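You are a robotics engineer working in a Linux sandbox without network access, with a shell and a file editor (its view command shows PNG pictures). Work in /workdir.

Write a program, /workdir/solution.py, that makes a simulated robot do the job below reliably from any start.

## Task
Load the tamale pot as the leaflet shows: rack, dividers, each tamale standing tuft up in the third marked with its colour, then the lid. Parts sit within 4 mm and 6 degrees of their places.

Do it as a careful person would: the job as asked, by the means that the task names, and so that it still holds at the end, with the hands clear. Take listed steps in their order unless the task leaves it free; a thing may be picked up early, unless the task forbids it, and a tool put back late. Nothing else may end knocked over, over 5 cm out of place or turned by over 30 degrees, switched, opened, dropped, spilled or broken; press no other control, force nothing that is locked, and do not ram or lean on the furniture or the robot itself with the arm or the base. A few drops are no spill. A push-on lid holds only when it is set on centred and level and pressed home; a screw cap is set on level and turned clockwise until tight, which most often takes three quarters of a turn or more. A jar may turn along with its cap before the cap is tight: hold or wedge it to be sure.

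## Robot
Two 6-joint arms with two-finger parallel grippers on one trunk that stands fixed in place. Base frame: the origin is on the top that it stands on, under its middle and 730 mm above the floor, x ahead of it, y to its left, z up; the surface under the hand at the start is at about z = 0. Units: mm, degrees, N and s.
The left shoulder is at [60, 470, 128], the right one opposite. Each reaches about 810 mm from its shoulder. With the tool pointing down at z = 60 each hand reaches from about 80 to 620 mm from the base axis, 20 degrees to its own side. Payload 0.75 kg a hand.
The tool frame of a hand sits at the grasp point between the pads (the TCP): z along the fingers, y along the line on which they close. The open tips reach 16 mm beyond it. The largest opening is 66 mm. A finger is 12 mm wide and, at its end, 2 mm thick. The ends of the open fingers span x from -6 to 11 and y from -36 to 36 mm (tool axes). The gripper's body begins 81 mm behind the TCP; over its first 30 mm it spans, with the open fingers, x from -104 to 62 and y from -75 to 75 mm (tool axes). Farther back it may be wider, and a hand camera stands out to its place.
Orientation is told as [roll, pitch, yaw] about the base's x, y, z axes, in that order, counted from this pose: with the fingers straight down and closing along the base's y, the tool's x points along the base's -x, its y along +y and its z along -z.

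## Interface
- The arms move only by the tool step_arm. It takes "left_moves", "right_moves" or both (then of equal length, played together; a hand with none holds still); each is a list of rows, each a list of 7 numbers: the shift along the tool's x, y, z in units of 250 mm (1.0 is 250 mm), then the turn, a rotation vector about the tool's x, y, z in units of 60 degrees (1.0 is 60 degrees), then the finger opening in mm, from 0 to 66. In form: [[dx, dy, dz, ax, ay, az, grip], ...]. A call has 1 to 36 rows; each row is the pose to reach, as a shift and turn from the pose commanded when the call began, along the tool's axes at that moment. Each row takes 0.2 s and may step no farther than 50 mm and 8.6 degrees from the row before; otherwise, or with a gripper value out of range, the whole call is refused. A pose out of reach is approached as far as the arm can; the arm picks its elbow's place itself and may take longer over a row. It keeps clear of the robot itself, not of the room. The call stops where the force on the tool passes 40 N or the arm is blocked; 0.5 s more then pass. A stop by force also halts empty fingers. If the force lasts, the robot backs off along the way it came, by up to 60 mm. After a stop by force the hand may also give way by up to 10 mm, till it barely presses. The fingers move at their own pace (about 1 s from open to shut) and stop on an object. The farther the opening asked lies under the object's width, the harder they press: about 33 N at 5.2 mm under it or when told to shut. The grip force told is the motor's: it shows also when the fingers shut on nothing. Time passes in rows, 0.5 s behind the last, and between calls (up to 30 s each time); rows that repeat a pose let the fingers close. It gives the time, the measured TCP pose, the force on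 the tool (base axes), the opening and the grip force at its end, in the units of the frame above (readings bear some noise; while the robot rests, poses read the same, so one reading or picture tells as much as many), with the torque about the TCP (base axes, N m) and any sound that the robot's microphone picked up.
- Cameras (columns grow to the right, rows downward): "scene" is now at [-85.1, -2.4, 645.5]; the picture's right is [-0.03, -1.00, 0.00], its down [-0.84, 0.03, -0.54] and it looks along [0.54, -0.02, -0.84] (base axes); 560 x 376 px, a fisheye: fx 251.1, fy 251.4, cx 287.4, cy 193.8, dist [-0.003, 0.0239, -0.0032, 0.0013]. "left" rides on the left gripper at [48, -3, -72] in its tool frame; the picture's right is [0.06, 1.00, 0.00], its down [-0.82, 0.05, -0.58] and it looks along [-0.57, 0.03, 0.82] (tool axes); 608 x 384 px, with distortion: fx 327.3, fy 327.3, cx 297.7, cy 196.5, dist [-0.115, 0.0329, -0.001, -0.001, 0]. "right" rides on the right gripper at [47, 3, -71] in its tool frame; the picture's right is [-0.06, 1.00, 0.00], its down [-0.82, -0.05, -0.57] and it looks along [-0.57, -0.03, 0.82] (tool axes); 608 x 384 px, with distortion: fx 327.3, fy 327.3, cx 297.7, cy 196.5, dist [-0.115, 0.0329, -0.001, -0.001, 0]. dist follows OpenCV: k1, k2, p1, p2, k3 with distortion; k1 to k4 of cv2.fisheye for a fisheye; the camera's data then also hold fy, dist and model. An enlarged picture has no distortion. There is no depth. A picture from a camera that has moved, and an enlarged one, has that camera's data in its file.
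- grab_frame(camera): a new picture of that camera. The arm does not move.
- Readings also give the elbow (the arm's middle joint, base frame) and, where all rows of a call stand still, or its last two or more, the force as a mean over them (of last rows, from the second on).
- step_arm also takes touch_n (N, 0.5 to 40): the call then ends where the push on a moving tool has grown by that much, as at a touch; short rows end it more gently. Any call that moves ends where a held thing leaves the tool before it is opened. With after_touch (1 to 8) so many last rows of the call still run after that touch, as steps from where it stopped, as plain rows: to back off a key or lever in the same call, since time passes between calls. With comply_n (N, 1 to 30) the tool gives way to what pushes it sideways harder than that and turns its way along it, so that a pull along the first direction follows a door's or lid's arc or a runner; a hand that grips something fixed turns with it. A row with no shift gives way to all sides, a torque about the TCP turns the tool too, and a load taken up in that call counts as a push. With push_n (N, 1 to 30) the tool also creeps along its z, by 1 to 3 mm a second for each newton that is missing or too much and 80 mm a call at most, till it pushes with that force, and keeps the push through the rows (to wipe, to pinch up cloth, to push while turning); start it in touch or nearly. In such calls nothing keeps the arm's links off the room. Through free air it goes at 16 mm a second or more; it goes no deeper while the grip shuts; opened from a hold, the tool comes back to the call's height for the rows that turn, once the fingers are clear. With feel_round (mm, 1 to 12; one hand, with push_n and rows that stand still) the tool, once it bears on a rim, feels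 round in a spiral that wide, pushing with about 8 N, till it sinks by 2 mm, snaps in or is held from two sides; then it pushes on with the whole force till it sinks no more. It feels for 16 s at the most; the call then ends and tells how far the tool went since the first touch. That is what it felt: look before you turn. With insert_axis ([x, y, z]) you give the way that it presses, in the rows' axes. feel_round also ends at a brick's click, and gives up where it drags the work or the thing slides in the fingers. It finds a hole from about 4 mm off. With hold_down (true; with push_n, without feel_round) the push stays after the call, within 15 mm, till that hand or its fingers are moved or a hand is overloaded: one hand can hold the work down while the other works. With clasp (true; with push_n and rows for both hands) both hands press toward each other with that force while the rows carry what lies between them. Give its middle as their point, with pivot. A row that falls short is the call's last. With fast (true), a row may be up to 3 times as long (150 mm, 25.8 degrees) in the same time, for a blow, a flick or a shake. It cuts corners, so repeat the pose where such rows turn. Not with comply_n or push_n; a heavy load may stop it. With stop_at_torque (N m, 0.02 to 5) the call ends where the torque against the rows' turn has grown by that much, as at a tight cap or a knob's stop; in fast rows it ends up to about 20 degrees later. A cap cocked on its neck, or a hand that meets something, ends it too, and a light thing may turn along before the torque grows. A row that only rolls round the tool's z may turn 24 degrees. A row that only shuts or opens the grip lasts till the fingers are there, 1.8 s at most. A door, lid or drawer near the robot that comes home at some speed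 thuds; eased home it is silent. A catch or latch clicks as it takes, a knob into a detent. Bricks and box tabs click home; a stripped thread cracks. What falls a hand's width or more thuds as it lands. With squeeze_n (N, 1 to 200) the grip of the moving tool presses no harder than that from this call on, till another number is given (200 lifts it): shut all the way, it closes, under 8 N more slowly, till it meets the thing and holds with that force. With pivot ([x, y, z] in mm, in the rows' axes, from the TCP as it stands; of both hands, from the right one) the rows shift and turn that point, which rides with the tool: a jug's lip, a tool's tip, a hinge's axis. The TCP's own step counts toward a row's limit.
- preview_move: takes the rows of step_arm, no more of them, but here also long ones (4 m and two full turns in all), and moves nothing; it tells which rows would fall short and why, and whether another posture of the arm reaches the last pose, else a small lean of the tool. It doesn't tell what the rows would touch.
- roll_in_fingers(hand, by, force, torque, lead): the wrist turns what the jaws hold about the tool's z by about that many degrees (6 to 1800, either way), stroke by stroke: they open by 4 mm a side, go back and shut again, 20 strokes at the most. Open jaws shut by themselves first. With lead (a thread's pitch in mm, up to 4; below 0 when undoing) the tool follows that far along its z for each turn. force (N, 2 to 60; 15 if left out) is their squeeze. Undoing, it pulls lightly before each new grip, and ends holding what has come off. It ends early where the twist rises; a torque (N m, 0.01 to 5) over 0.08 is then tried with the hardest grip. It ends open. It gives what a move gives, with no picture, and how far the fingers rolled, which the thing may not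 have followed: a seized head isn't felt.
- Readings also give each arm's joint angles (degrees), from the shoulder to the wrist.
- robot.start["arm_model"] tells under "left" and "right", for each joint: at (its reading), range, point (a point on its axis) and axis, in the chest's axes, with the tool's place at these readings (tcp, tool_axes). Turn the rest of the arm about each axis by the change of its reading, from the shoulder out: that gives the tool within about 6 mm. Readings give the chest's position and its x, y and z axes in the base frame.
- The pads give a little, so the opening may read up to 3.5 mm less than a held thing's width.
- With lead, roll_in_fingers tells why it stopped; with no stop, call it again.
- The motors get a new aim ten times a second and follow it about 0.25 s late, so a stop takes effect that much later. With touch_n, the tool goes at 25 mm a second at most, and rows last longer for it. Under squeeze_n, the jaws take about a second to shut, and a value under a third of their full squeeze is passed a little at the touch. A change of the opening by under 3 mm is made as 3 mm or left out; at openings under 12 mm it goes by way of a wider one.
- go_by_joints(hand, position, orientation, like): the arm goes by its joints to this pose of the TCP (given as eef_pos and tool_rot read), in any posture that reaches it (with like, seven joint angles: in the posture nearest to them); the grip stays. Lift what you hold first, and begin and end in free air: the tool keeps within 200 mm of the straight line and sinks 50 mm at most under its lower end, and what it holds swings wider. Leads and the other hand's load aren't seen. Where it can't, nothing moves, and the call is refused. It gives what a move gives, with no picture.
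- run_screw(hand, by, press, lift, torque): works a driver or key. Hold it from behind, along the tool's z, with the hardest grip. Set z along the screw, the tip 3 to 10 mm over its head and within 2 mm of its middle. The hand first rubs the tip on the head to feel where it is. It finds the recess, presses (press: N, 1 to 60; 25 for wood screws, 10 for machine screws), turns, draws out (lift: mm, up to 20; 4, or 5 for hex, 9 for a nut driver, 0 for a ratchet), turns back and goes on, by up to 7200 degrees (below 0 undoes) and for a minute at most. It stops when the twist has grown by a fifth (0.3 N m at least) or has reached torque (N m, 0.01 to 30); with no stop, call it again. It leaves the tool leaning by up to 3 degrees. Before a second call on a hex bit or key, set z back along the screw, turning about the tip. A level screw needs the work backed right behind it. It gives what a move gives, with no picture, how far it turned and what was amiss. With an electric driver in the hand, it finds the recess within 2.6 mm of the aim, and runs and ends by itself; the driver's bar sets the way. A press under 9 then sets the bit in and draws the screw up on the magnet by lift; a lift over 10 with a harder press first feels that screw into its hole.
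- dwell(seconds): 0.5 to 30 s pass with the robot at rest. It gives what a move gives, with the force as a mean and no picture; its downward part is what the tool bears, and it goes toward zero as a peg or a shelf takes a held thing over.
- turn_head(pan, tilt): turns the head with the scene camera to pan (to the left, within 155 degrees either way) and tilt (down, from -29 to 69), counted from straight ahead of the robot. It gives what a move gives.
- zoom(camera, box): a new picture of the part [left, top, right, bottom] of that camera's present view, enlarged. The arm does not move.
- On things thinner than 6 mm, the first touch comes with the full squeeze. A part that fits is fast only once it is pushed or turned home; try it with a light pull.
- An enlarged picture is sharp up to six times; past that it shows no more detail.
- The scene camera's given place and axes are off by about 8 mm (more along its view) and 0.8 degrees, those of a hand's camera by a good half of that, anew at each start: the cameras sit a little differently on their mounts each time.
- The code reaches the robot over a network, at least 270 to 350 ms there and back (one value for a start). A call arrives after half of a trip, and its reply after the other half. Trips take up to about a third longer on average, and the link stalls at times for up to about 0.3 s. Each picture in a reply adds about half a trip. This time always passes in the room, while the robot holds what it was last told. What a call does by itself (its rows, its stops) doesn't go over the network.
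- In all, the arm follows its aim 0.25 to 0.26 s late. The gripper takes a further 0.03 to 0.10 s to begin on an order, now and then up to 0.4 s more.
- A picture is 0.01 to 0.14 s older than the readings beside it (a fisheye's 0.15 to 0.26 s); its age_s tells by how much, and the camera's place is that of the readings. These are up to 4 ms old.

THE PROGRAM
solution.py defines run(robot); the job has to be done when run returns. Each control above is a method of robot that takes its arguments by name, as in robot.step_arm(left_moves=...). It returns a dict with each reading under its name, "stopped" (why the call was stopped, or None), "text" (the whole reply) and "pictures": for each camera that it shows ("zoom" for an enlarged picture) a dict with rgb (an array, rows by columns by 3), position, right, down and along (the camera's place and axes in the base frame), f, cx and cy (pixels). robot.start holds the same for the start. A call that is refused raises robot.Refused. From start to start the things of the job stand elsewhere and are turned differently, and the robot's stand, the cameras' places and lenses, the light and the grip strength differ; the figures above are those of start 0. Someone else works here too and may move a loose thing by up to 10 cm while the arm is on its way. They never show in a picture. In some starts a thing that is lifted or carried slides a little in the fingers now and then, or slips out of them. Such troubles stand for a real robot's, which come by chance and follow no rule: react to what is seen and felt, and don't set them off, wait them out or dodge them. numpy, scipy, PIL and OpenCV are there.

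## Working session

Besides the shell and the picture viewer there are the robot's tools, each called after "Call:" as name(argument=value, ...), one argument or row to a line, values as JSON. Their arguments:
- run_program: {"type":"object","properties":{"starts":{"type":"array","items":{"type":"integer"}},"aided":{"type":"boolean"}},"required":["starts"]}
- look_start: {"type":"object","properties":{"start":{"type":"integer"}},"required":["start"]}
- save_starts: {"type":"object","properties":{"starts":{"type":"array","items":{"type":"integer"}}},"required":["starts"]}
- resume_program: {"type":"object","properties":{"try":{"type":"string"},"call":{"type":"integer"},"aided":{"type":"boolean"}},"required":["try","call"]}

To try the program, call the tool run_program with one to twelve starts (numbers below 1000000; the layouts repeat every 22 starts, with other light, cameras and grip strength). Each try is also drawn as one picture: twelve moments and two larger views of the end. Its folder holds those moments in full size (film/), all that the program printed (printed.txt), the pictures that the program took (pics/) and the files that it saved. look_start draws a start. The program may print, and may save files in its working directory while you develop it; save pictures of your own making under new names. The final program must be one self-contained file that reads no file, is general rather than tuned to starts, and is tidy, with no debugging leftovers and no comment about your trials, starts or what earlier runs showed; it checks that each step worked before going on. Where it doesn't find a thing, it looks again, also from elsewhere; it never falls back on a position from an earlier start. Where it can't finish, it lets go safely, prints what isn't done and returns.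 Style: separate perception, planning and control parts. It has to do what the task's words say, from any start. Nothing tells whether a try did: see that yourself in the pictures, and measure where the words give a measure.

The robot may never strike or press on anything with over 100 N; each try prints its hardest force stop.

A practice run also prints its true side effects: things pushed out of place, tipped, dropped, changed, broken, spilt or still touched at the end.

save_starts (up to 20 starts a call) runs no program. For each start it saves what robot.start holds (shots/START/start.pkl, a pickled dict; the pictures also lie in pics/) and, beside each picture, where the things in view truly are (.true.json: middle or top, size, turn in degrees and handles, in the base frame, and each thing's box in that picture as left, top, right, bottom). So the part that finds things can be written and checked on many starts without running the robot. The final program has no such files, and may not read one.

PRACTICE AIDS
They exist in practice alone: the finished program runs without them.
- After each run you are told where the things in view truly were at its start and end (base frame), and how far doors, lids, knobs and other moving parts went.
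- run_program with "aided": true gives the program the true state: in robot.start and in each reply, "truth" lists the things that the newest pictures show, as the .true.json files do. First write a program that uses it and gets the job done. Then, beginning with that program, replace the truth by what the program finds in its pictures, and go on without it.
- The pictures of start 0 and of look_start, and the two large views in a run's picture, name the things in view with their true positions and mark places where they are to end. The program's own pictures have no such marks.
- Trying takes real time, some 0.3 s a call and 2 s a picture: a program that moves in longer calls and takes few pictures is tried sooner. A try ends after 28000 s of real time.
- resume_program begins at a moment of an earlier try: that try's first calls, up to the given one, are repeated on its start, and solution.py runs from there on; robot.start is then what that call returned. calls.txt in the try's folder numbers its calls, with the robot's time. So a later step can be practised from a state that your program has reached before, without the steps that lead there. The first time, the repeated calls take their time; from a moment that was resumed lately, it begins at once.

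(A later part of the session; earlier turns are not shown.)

View /tmp/m.png

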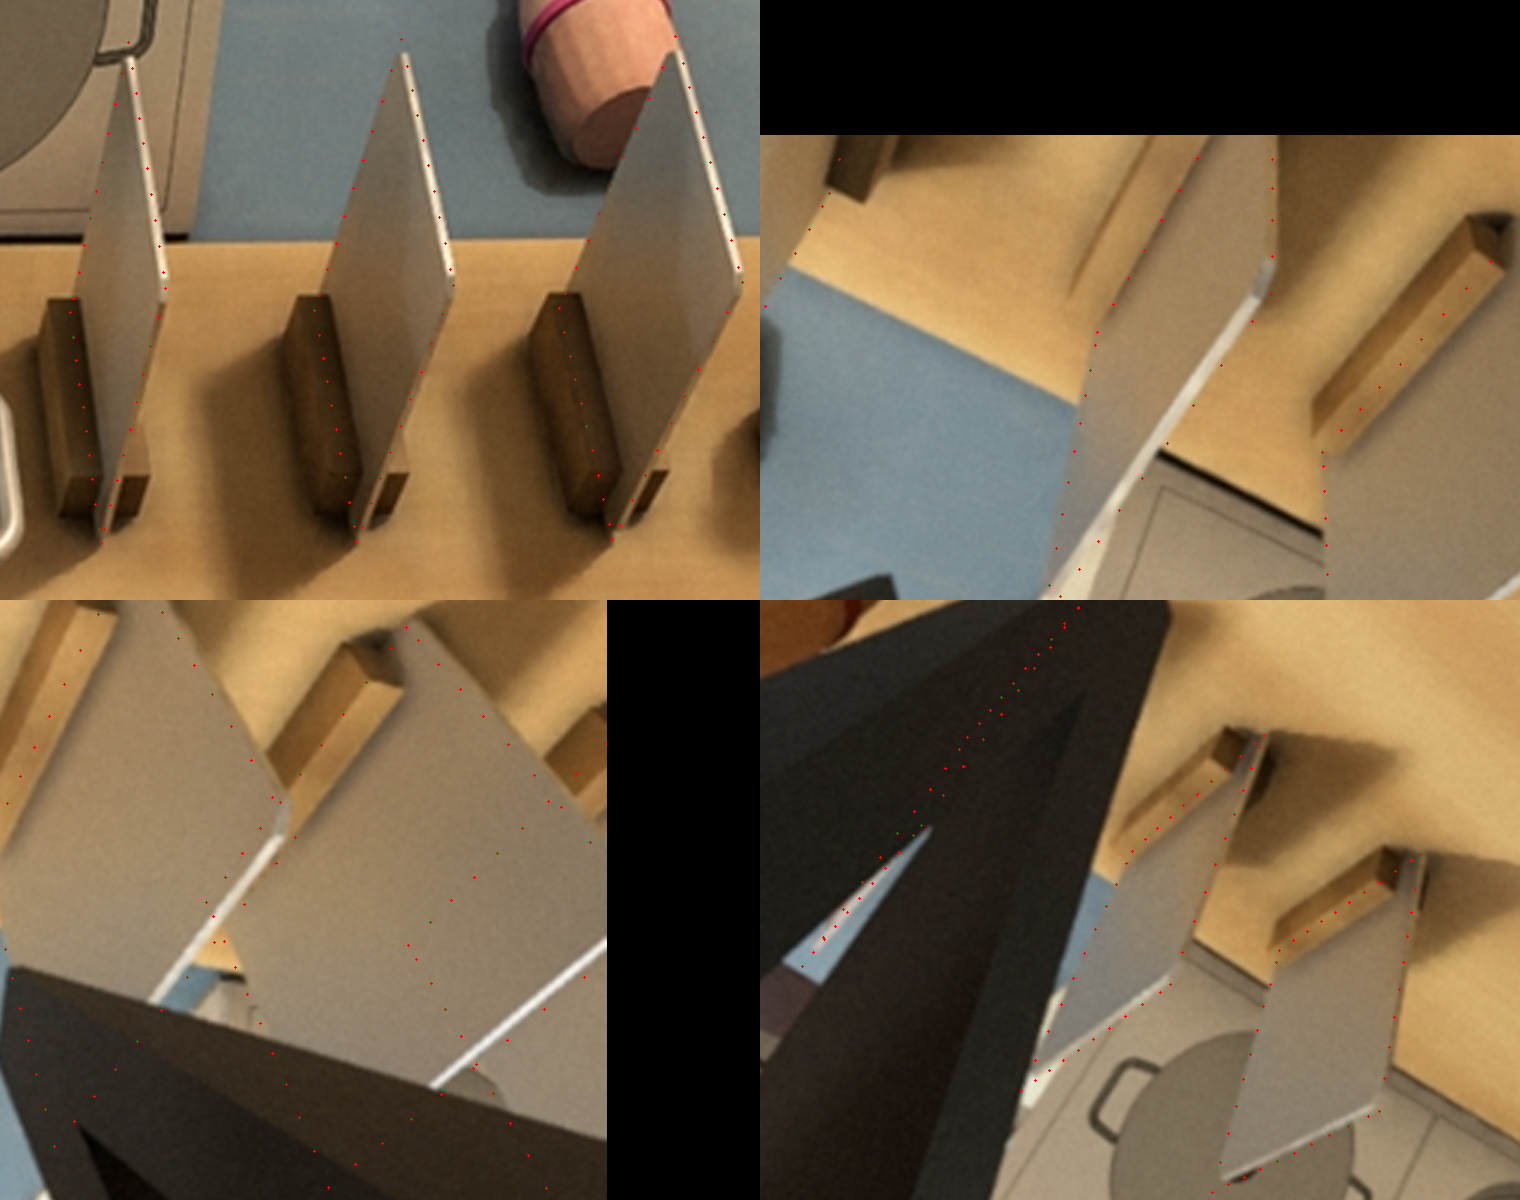

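```bash
cd /workdir && ls -la . src dev && wc -l src/* && cat src/00_head.py src/10_geom.py
```

```text
.:
total 80
drwxr-xr-x  8 agent agent  4096 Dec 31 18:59 .
drwxr-xr-x 22 root  root   4096 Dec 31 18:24 ..
drwxr-xr-x  2 agent agent  4096 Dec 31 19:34 dev
drwxr-xr-x  2 agent agent  4096 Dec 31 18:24 pics
drwxr-xr-x 21 agent agent  4096 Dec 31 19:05 runs
drwxr-xr-x 42 agent agent  4096 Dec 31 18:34 shots
-rw-r--r--  1 agent agent 45881 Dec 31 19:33 solution.py
drwxr-xr-x  2 agent agent  4096 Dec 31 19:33 src
drwxr-xr-x  3 agent agent  4096 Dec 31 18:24 start0

dev:
total 308
drwxr-xr-x 2 agent agent   4096 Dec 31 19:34 .
drwxr-xr-x 8 agent agent   4096 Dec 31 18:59 ..
-rw-r--r-- 1 agent agent   4029 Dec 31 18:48 base.py
-rwxr-xr-x 1 agent agent    193 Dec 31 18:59 build.sh
-rw-r--r-- 1 agent agent 144754 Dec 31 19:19 cals.pkl
-rw-r--r-- 1 agent agent  42202 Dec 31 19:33 core.py
-rw-r--r-- 1 agent agent   1446 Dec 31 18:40 e1.py
-rw-r--r-- 1 agent agent   1000 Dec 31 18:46 e2.py
-rw-r--r-- 1 agent agent   2441 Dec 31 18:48 e3.py
-rw-r--r-- 1 agent agent   1036 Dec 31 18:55 e4.py
-rw-r--r-- 1 agent agent   2218 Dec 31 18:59 e5.py
-rw-r--r-- 1 agent agent   1461 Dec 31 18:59 harness.py
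-rw-r--r-- 1 agent agent   1597 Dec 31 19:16 lg.py
-rw-r--r-- 1 agent agent    333 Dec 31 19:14 mkcal.py
-rw-r--r-- 1 agent agent    732 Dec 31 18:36 mont.py
-rw-r--r-- 1 agent agent    532 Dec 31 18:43 t1.py
-rw-r--r-- 1 agent agent   2430 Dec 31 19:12 t10.py
-rw-r--r-- 1 agent agent   2249 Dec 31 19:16 t11.py
-rw-r--r-- 1 agent agent   1136 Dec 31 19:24 t12.py
-rw-r--r-- 1 agent agent   1393 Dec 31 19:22 t13.py
-rw-r--r-- 1 agent agent   3346 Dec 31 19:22 t14.py
-rw-r--r-- 1 agent agent    844 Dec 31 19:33 t15.py
-rw-r--r-- 1 agent agent   1665 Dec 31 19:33 t16.py
-rw-r--r-- 1 agent agent    725 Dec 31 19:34 t17.py
-rw-r--r-- 1 agent agent   2899 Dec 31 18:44 t2.py
-rw-r--r-- 1 agent agent   2289 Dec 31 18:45 t3.py
-rw-r--r-- 1 agent agent   1904 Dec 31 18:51 t4.py
-rw-r--r-- 1 agent agent   1744 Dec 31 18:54 t5.py
-rw-r--r-- 1 agent agent   1326 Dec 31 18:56 t6.py
-rw-r--r-- 1 agent agent   1906 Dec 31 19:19 t7.py
-rw-r--r-- 1 agent agent   1730 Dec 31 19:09 t8.py
-rw-r--r-- 1 agent agent   1891 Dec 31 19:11 t9.py

src:
total 64
drwxr-xr-x 2 agent agent 4096 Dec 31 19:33 .
drwxr-xr-x 8 agent agent 4096 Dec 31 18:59 ..
-rw-r--r-- 1 agent agent 1906 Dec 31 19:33 00_head.py
-rw-r--r-- 1 agent agent 5571 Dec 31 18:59 10_geom.py
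-rw-r--r-- 1 agent agent 9419 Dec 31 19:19 20_view.py
-rw-r--r-- 1 agent agent 5983 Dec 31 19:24 22_pot.py
-rw-r--r-- 1 agent agent 7767 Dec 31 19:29 24_tamale.py
-rw-r--r-- 1 agent agent 6209 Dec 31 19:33 26_parts.py
-rw-r--r-- 1 agent agent 5347 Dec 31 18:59 60_ctrl.py
   42 src/00_head.py
  151 src/10_geom.py
  200 src/20_view.py
  118 src/22_pot.py
  144 src/24_tamale.py
  115 src/26_parts.py
  111 src/60_ctrl.py
  881 total
"""Load the tamale pot: rack, three dividers, nine tamales, lid.

The file has five parts: geometry, perception, planning, control and the job.
Lengths are in mm and angles in degrees; a pose is a 4 x 4 matrix in the base frame.
"""
import copy
import itertools
from dataclasses import dataclass, field
from functools import cached_property

import cv2
import numpy as np
from scipy import ndimage
from scipy.optimize import least_squares
from scipy.spatial import cKDTree
from scipy.spatial.transform import Rotation

# Sizes of the parts. A part's frame stands on its underside, with z up. The x axis of the pot
# points away from the pink mark, at a rail; that of the rack points at a notch.
COLOURS = ("pink", "red", "green")
THIRDS = (0.0, 120.0, 240.0)
BOARD_SIZE, BOARD_TOP = (360.0, 780.0), 9.0
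POT_INNER, POT_OUTER, POT_HEIGHT, POT_FLOOR = 90.0, 94.0, 142.0, 2.0
MARK_INSIDE, MARK_OUTSIDE = (89.55, 25.9, 115.2, 138.8), (92.35, 14.0, 104.8, 133.0)    # radius, half angle, from, to
MARK_LEVEL = 127.0
RACK_RADIUS, RACK_DECK, RACK_HEIGHT, HUB_RADIUS = 88.0, 26.0, 108.0, 16.0
HOLE_RINGS, HOLE_SPAN, HOLE_RADIUS = ((30.0, 2), (46.0, 4), (61.0, 5), (76.0, 6)), 104.0, 2.75
DIVIDER_LENGTH, DIVIDER_HEIGHT, DIVIDER_THICKNESS = 83.0, 98.0, 2.0
TAMALE_PROFILE = np.array([(0, 15.9), (3, 17.8), (8, 19.1), (35, 19.6), (48, 19.4), (58, 17.6), (66, 15.6),
                           (71, 13.2), (76, 9.1), (82, 8.7), (100, 11.7)])    # height, radius
TAMALE_BANDS = ((35.6, 41.1, 20.4), (75.9, 81.9, 8.9))                        # from, to, radius
TAMALE_HEIGHT, TAMALE_RADIUS = 100.0, 19.5
LID_RADIUS, LID_HEIGHT, KNOB_RADIUS, KNOB_LOW = 95.0, 43.0, 15.0, 29.0
LID_RIM, KNOB_TOP, KNOB_FOOT = (94.8, 8.0), (13.3, 42.5), (15.0, 29.0)    # radius, height
STAND_HEIGHT = 18.0
FARTHEST = 680.0    # the arms reach nothing that lies farther ahead


class Trouble(Exception):
    """A step did not work out."""


# ======================================================================================
# Geometry
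# ======================================================================================

inv = np.linalg.inv
FINGERS_DOWN = np.diag([-1.0, 1.0, -1.0])
UP = np.array([0.0, 0.0, 1.0])


def norm(v):
    return np.linalg.norm(v, axis=-1)


def unit(v):
    return v / np.maximum(norm(v), 1e-9)[..., None]


def wrap(angle, period=360.0):
    return (angle + period / 2) % period - period / 2


def polar(radius, angle, z=0.0):
    a = np.radians(angle)
    return np.stack(np.broadcast_arrays(radius * np.cos(a), radius * np.sin(a), z), axis=-1)


def bearing(v):
    return np.degrees(np.arctan2(v[..., 1], v[..., 0]))


def grid(*axes):
    """All combinations of the given values, one to a row."""
    return np.stack(np.meshgrid(*axes, indexing="ij"), axis=-1).reshape(-1, len(axes)).astype(float)


def shift(x, y=None, z=None):
    offset = np.asarray(x, float) if y is None else np.stack(np.broadcast_arrays(x, y, z), axis=-1)
    pose = np.tile(np.eye(4), offset.shape[:-1] + (1, 1))
    pose[..., :3, 3] = offset
    return pose


def turn(axis, angle):
    a = np.radians(np.asarray(angle, float))
    i, j = {"x": (1, 2), "y": (2, 0), "z": (0, 1)}[axis]
    pose = np.tile(np.eye(4), a.shape + (1, 1))
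    pose[..., i, i] = pose[..., j, j] = np.cos(a)
    pose[..., j, i] = np.sin(a)
    pose[..., i, j] = -np.sin(a)
    return pose


def make_pose(rotation, position=(0, 0, 0)):
    pose = shift(position)
    pose[..., :3, :3] = rotation
    return pose


def upright(position, yaw=0.0):
    return shift(position) @ turn("z", yaw)


def pointing(heading, lean, spin=0.0):
    """Tool orientation: fingers down, their tips swung by `lean` towards `heading`."""
    return turn("z", heading) @ turn("y", -np.asarray(lean)) @ turn("z", spin) @ make_pose(FINGERS_DOWN)


def from_step(step):
    """The pose of a shift and a rotation vector."""
    return make_pose(Rotation.from_rotvec(step[..., 3:], degrees=True).as_matrix(), step[..., :3])


def to_step(pose):
    return np.concatenate([pose[..., :3, 3], Rotation.from_matrix(pose[..., :3, :3]).as_rotvec(degrees=True)], -1)


def apply(pose, points):
    return np.asarray(points, float) @ np.swapaxes(pose[..., :3, :3], -1, -2) + (
        pose[..., None, :3, 3] if pose.ndim > 2 else pose[:3, 3])


def place_of(pose):
    return pose[..., :3, 3]


def yaw_of(pose):
    return bearing(pose[..., :3, 0])


def tilt_of(pose):
    return np.degrees(np.arccos(np.clip(pose[..., 2, 2], -1, 1)))


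def blend(first, last, shares):
    """Poses on the straight way from one pose to another."""
    return first @ from_step(np.outer(shares, to_step(inv(first) @ last)))


class Chain:
    """Kinematics of one arm. Joints: waist, shoulder, elbow, forearm roll, wrist, tool roll."""

    USED = [0, 1, 3, 4, 5, 6]

    def __init__(self, model, chest):
        at, points, axes, self.limits = (np.array(model[key], float)[self.USED]
                                         for key in ("at", "point", "axis", "range"))
        shoulder, elbow, wrist, tcp = points[1], points[2], points[4], np.array(model["tcp"])
        self.shoulder = shoulder + chest
        self.upper, self.fore, self.tool = norm(elbow - shoulder), norm(wrist - elbow), norm(tcp - wrist)
        self.signs = np.sign([axes[0][2], 1, 1, axes[3] @ (wrist - elbow), 1, axes[5] @ (tcp - wrist)])
        ahead = polar(1.0, self.signs[0] * at[0])
        self.crook = np.degrees(np.arctan2((elbow - shoulder) @ ahead, (elbow - shoulder)[2])) - at[1]
        self.flange = np.eye(4)
        roll = bearing(self.pose(at)[:3, :3].T @ model["tool_axes"][0])
        self.flange = turn("z", 90 * round(roll / 90))

    def links(self, joints):
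        """The elbow's place, the wrist's place and the tool's pose."""
        q = np.moveaxis(joints * self.signs, -1, 0)
        waist = turn("z", q[0])
        forearm = waist @ turn("y", q[1] + q[2])
        elbow = self.shoulder + self.upper * (waist @ turn("y", q[1] + self.crook))[..., :3, 2]
        wrist = elbow + self.fore * forearm[..., :3, 2]
        tool = forearm @ turn("z", q[3]) @ turn("y", q[4]) @ turn("z", q[5]) @ self.flange
        tool[..., :3, 3] = wrist + self.tool * tool[..., :3, 2]
        return elbow, wrist, tool

    def pose(self, joints):
        return self.links(joints)[2]

    def joints(self, pose):
        """The elbow-up joint angles for a tool pose; out of reach, the arm is stretched."""
        span = place_of(pose) - self.tool * pose[..., :3, 2] - self.shoulder
        length, waist = norm(span), bearing(span)

        def corner(a, b, opposite):
            return np.degrees(np.arccos(np.clip((a * a + b * b - opposite ** 2) / (2 * a * b), -1, 1)))

        upper = np.degrees(np.arccos(span[..., 2] / length)) - corner(self.upper, length, self.fore)
        fore = upper + 180 - corner(self.upper, self.fore, length)
        rest = turn("y", -fore) @ turn("z", -waist) @ pose @ self.flange.T
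        roll, spin = bearing(rest[..., :3, 2]), bearing(rest[..., 2, :3] * [-1, 1, 1])
        shoulder = upper - self.crook
        return np.stack([waist, shoulder, fore - shoulder, roll, tilt_of(rest), spin], -1) * self.signs

    def slack(self, joints):
        """Degrees left to the nearest joint limit, to a stretched elbow or to a straight wrist."""
        to_limit = np.minimum(joints - self.limits[:, 0], self.limits[:, 1] - joints).min(-1) - 5
        return np.minimum(to_limit, np.minimum(joints[..., 2] - self.crook - 22, joints[..., 4] - 15))
```

```bash
cd /workdir && cat src/20_view.py src/22_pot.py
```

```text
# ======================================================================================
# Perception: pictures, and fitting a model to them
# ======================================================================================

# Ranges of hue and of saturation, each as: begins, is full from, is full to, ends.
DYES = {"pink": ((-40, -30, -4, 3), (0.3, 0.45, 0.85, 1.1)),
        "red": ((-4, 2, 14, 20), (0.5, 0.68, 1.0, 1.1)),
        "green": ((70, 82, 135, 150), (0.25, 0.45, 1.0, 1.1))}
HUSKS = {"pink": ((2, 10, 25, 31), (0.12, 0.25, 0.6, 0.72)),
         "red": ((16, 21, 30, 35), (0.5, 0.62, 0.9, 1.1)),
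         "green": ((42, 49, 75, 90), (0.25, 0.42, 0.85, 1.1))}
WOOD = ((20, 27, 46, 54), (0.2, 0.32, 0.75, 0.9))


def told_pose(picture):
    axes = np.column_stack([picture["right"], picture["down"], picture["along"]])
    return make_pose(Rotation.from_matrix(axes).as_matrix(), picture["position"])


class View:
    """A picture with its lens and the pose of its camera (x right, y down, z ahead)."""

    def __init__(self, camera, picture, pose):
        self.camera, self.pose, self.told = camera, pose, told_pose(picture)
        self.rgb = picture["rgb"].astype(np.float32)
        self.size = np.array(self.rgb.shape[1::-1])
        self.focal = np.array([picture["f"], picture.get("fy", picture["f"])])
        self.centre = np.array([picture["cx"], picture["cy"]])
        self.lens, self.dist = picture.get("model"), picture.get("dist")

    @cached_property
    def hsv(self):
        return np.moveaxis(cv2.cvtColor(smooth(self.rgb, 0.7) + 1, cv2.COLOR_RGB2HSV), -1, 0)

    @cached_property
    def log(self):
        return np.log(smooth(self.rgb, 0.6) + 12)

    @cached_property
    def dyes(self):
        """For each colour, how well every pixel fits a pot mark or a tamale's band."""
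        return {colour: self.tinted(*DYES[colour]) for colour in COLOURS}

    def tinted(self, hues, saturations):
        """How well every pixel fits a range of hues and one of saturations, both with soft ends."""
        hue, saturation, value = self.hsv
        middle = (hues[0] + hues[-1]) / 2
        fit = np.interp(wrap(hue - middle) + middle, hues, [0, 1, 1, 0]) * np.interp(saturation, saturations, [0, 1, 1, 0])
        return (fit * ramp(value, 10, 22)).astype(np.float32)

    def project(self, points):
        """Pixels of points in the base frame; far off the picture for what lies behind the camera."""
        x, y, z = np.moveaxis((points - place_of(self.pose)) @ self.pose[:3, :3], -1, 0)
        if self.lens == "fisheye":
            r = np.hypot(x, y) + 1e-9
            angle = np.arctan2(r, z)
            scale = angle * np.polyval([*self.dist[::-1], 1], angle ** 2) / r
            x, y = x * scale, y * scale
        else:
            x, y = x / np.maximum(z, 1e-3), y / np.maximum(z, 1e-3)
            if self.lens is not None:
                k1, k2, p1, p2, k3 = self.dist
                r2 = np.minimum(x * x + y * y, 4.0)
                scale = np.polyval([k3, k2, k1, 1], r2)
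                x, y = (x * scale + 2 * p1 * x * y + p2 * (r2 + 2 * x * x),
                        y * scale + 2 * p2 * x * y + p1 * (r2 + 2 * y * y))
        return np.clip(np.stack([x, y], -1) * self.focal + self.centre, -1e4, 1e4)

    def shows(self, pixels, border=1):
        return ((pixels >= border) & (pixels <= self.size - 1 - border)).all(-1)

    def towards(self, points):
        return unit(place_of(self.pose) - points)

    def scale(self, point):
        """Pixels to the millimetre at a point."""
        across = unit(np.cross(self.towards(point), self.pose[:3, 1]))
        return norm(self.project(point + across) - self.project(point))


def sample(image, pixels, outside=0.0):
    """Interpolated values of an image at an array of pixel positions."""
    flat = pixels.reshape(-1, 2).astype(np.float32)
    padded = np.resize(flat, (-(-max(len(flat), 1) // 1024), 1024, 2))
    values = cv2.remap(image, padded, None, cv2.INTER_LINEAR, borderValue=(outside,) * 4)
    return values.reshape(-1, *image.shape[2:])[:len(flat)].reshape(pixels.shape[:-1] + image.shape[2:])


def smooth(image, sigma):
    return cv2.GaussianBlur(image, (0, 0), sigma)


def ramp(value, low, high):
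    return np.clip((value - low) / (high - low), 0, 1)


def evidence(view, image, poses, points):
    """For each pose, the mean of an image at the model's points."""
    return sample(image, view.project(apply(poses, points))).mean(-1)


class Plan:
    """A square in the xy plane of a frame, cut into cells, onto which pictures are laid for searching."""

    def __init__(self, frame, half, cell):
        self.frame, self.cell = frame, cell
        self.axis = cell * np.arange(-int(half / cell), int(half / cell) + 1)
        self.points = apply(frame, grid(self.axis, self.axis, [0])).reshape(len(self.axis), -1, 3)

    def lay(self, view, image, height=0.0):
        return sample(image, view.project(self.points + height * self.frame[:3, 2]))

    def gather(self, layer, offsets):
        """For each cell, the mean of a layer at the given offsets from it."""
        steps = np.round(offsets[:, :2] / self.cell).astype(int)
        half = np.abs(steps).max()
        kernel = np.zeros((2 * half + 1,) * 2, np.float32)
        np.add.at(kernel, tuple((steps + half).T), 1 / len(steps))
        return cv2.filter2D(layer.astype(np.float32), -1, kernel, borderType=cv2.BORDER_CONSTANT)

    def best(self, score, radius):
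        """The highest score within a radius of the middle, and the frame shifted to that cell."""
        score = np.where(np.hypot(self.axis[:, None], self.axis) <= radius, score, -np.inf)
        i, j = np.unravel_index(score.argmax(), score.shape)
        return score[i, j], self.frame @ shift(self.axis[i], self.axis[j], 0)


@dataclass
class Matches:
    """Model points, the pixels where they were seen, and the directions in which that was measured."""
    view: View
    points: np.ndarray
    pixels: np.ndarray
    normals: np.ndarray

    def only(self, keep):
        return Matches(self.view, self.points[keep], self.pixels[keep], self.normals[keep])

    def misses(self, pose):
        return ((self.view.project(apply(pose, self.points)) - self.pixels) * self.normals).sum(-1)


def match_edges(view, pose, image, points, along, outward, reach, least, signed=True):
    """Look across a model's edges for the place where the image falls off outwards.

    `along` and `outward` are directions at the points, `reach` is in pixels and `least` is the
    smallest slope that counts. Unless `signed`, a rise counts like a fall.
    """
    pixels, ahead, beyond = (view.project(apply(pose, points + d)) for d in (0, 0.3 * along, 0.3 * outward))
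    normals = unit(ahead - pixels)[:, ::-1] * [1, -1]
    normals *= np.sign(((beyond - pixels) * normals).sum(-1))[:, None]
    steps = np.arange(-reach - 1, reach + 1.1, 0.5)
    profile = sample(image, pixels[:, None] + steps[:, None] * normals[:, None])
    slope = -ndimage.gaussian_filter1d(profile, 2.0, axis=1, order=1, mode="nearest") * 2
    if not signed:
        slope = norm(slope) if slope.ndim == 3 else np.abs(slope)
    at = (slope * (1 - 0.4 * (steps / steps[-1]) ** 2))[:, 1:-1].argmax(1) + 1
    before, top, after = (slope[np.arange(len(at)), at + k] for k in (-1, 0, 1))
    bend = np.minimum(before - 2 * top + after, -1e-6)
    offset = steps[at] + 0.25 * (before - after) / bend
    found = pixels + offset[:, None] * normals
    keep = (top > least) & (np.abs(offset - steps[at]) < 1) & view.shows(found, 3) & view.shows(pixels, 3)
    return Matches(view, points, found, normals).only(keep)


@dataclass
class Fit:
    pose: np.ndarray
    information: np.ndarray
    support: int


def fit_pose(views, match, guess, spread, about, rough):
    """Fit a pose to pictures; `match(view, pose, reach)` gives a list of Matches.

    `spread` tells how far the guess may be off along its own axes and in turns about the model's
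    point `about`. The search for matches begins `rough` mm wide and narrows down.
    """
    prior = np.diag(1 / np.array(spread, float) ** 2)
    before, after = guess @ shift(about), shift(-np.array(about))
    scales = [view.scale(place_of(before)) for view in views]
    step, information, support = np.zeros(6), prior, 0
    for share in (1.0, 0.8, 0.55, 0.35, 0.2, 0.1):
        reaches = [max(share * rough * scale, 3.0) for scale in scales]
        found = [(m, reach) for view, reach in zip(views, reaches)
                 for m in match(view, before @ from_step(step) @ after, reach) if len(m.points)]
        if not found:
            return Fit(guess, prior, 0)
        widths = np.concatenate([np.full(len(m.points), reach) for m, reach in found])
        for narrowing in (1.0, 0.5, 0.3, 0.2):
            poses = before @ from_step(step + 0.01 * np.eye(7, 6, -1)) @ after
            misses = np.concatenate([m.misses(poses) for m, _ in found], axis=1)
            misses, slopes, tolerance = misses[0], (misses[1:] - misses[0]) / 0.01, narrowing * widths
            weighted = slopes / (1 + (misses / tolerance) ** 2) ** 1.5 / tolerance ** 2
            information = weighted @ slopes.T + prior
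            step = step - np.linalg.solve(information, weighted @ misses + prior @ step)
        support = int((np.abs(misses) < 0.5 * widths).sum())
    return Fit(before @ from_step(step) @ after, information, support)


# ======================================================================================
# Perception: the pot, and the calibration of cameras and arms on it
# ======================================================================================

def dye_signal(view, colour):
    """An image that falls off at the edges of a mark or a band."""
    weights = {"pink": (0.5, -1.0, 0.5), "red": (0.7, -1.2, 0.3), "green": (-0.9, 1.0, -0.1)}[colour]
    return view.rgb @ np.float32(weights)


def find_pot(view, near, radius, yaws, orders):
    """Search for the three marks. Gives the pot's rough pose and the angle of each colour's third."""
    plan = Plan(shift(near[0], near[1], BOARD_TOP), radius + POT_OUTER, 3.0)
    layers = {colour: smooth(plan.lay(view, dye, MARK_LEVEL), 1.0) for colour, dye in view.dyes.items()}
    best = (1.3, None, None)
    for yaw, thirds in itertools.product(yaws, orders):
        arcs = [plan.gather(layers[colour], polar(POT_INNER, yaw + angle + np.linspace(-22, 22, 23)))
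                for colour, angle in thirds.items()]
        score, pose = plan.best(np.sqrt(np.maximum(arcs, 0)).sum(0), radius)
        if score > best[0]:
            best = (score, pose @ turn("z", yaw), thirds)
    return best[1:]


def mark_outline(middle, radius, half, low, high):
    """Points round a mark, with the directions along its edge and out of it."""
    across, heights = middle + np.linspace(-half + 1.5, half - 1.5, int(half)), np.linspace(low + 2, high - 2, 11)
    parts = []
    for height, sign in ((low, -1), (high, 1)):
        parts.append((polar(radius, across, height), polar(1.0, across + 90), np.tile(sign * UP, (len(across), 1))))
    for sign in (-1, 1):
        angles = np.full(len(heights), middle + sign * half)
        parts.append((polar(radius, angles, heights), np.tile(UP, (len(heights), 1)), polar(sign, angles + 90)))
    return [np.concatenate(part) for part in zip(*parts)]


def past_pot(points, eye):
    """Whether the pot's wall leaves points in view of an eye above its rim; all in the pot's frame."""
    share = np.clip((POT_HEIGHT - points[..., 2:]) / np.maximum(eye[2] - points[..., 2:], 1.0), 0, 1)
    start, way = points[..., :2], (share * (eye - points))[..., :2]
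    nearest = start + way * np.clip(-(start * way).sum(-1) / (norm(way) ** 2 + 1e-6), 0, 1)[..., None]
    return (norm(nearest) > POT_OUTER) | ((norm(start) < POT_OUTER) & (norm(start + way) < POT_INNER - 1)) | (share[..., 0] == 0)


def fit_pot(views, guess, thirds, spread, rough):
    """The pot's pose from the edges of its marks."""

    def match(view, pose, reach):
        eye = place_of(inv(pose) @ view.pose)
        for (colour, middle), size in itertools.product(thirds.items(), (MARK_INSIDE, MARK_OUTSIDE)):
            points, along, outward = mark_outline(middle, *size)
            facing = (unit(points * [1, 1, 0]) * unit(eye - points)).sum(-1)
            seen = (facing < -0.25) & past_pot(points, eye) if size is MARK_INSIDE else facing > 0.25
            m = match_edges(view, pose, dye_signal(view, colour), points[seen], along[seen], outward[seen], reach, 1.5)
            yield m.only(sample(view.dyes[colour], m.pixels - 3 * m.normals) > 0.4)

    return fit_pose(views, match, guess, spread, (0, 0, MARK_LEVEL), rough)


class Calibration:
    """Errors of the arms' readings and of the cameras' mounts, solved from sightings of the pot."""

    # How large the errors usually are. For an arm: its camera's mount, its joints, its shoulder's place.
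    ARM_SPREAD = [3.5, 3.5, 6.5, 0.3, 0.3, 0.3, 1.0, 0.6, 0.6, 3, 2, 3, 3.5, 3.5, 1.5]
    SPREADS = {"scene": [5, 5, 9, 0.5, 0.5, 0.5], "left": ARM_SPREAD, "right": ARM_SPREAD,
               "pot": [30, 30, 0.3, 0.01, 0.01, 10]}
    NOISE = np.diag([0.2, 0.2, 0.2, 0.06, 0.06, 0.06]) ** 2

    def __init__(self, chains, mounts):
        self.chains, self.mounts = chains, mounts
        self.errors = {name: np.zeros(len(spread)) for name, spread in self.SPREADS.items()}
        self.first_pot, self.sightings = np.eye(4), []

    @property
    def pot(self):
        return self.first_pot @ from_step(self.errors["pot"])

    def mount(self, hand):
        return self.mounts[hand] @ from_step(self.errors[hand][:6])

    def offsets(self, hand):
        return self.errors[hand][6:12]

    def true_chain(self, hand):
        chain = copy.copy(self.chains[hand])
        chain.shoulder = chain.shoulder + self.errors[hand][12:]
        return chain

    def camera_pose(self, camera, told):
        if camera == "scene":
            return told @ from_step(self.errors[camera])
        read = self.chains[camera].joints(told @ inv(self.mounts[camera]))
        return self.true_chain(camera).pose(read + self.offsets(camera)) @ self.mount(camera)

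    def add(self, view, fit):
        weight = np.linalg.cholesky(inv(2 * inv(fit.information) + self.NOISE)).T
        self.sightings.append((view.camera, view.told, shift(0, 0, -MARK_LEVEL) @ inv(fit.pose) @ view.pose, weight))

    def misfits(self):
        marks, misfits = self.pot @ shift(0, 0, MARK_LEVEL), []
        for camera, group in itertools.groupby(self.sightings, key=lambda sighting: sighting[0]):
            _, told, seen, weight = map(np.array, zip(*group))
            misfits.append((weight @ to_step(seen @ inv(self.camera_pose(camera, told)) @ marks)[..., None])[..., 0])
        return np.concatenate(misfits)

    def solve(self):
        spreads = np.concatenate(list(self.SPREADS.values()))
        cuts = np.cumsum([len(spread) for spread in self.SPREADS.values()])[:-1]

        def residuals(scaled):
            self.errors = dict(zip(self.SPREADS, np.split(scaled * spreads, cuts)))
            misfits = self.misfits()
            return np.concatenate([(misfits / (1 + (norm(misfits)[:, None] / 5) ** 2) ** 0.25).ravel(), scaled])

        start = np.concatenate(list(self.errors.values())) / spreads
        residuals(least_squares(residuals, start, method="lm", ftol=1e-4).x)
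```

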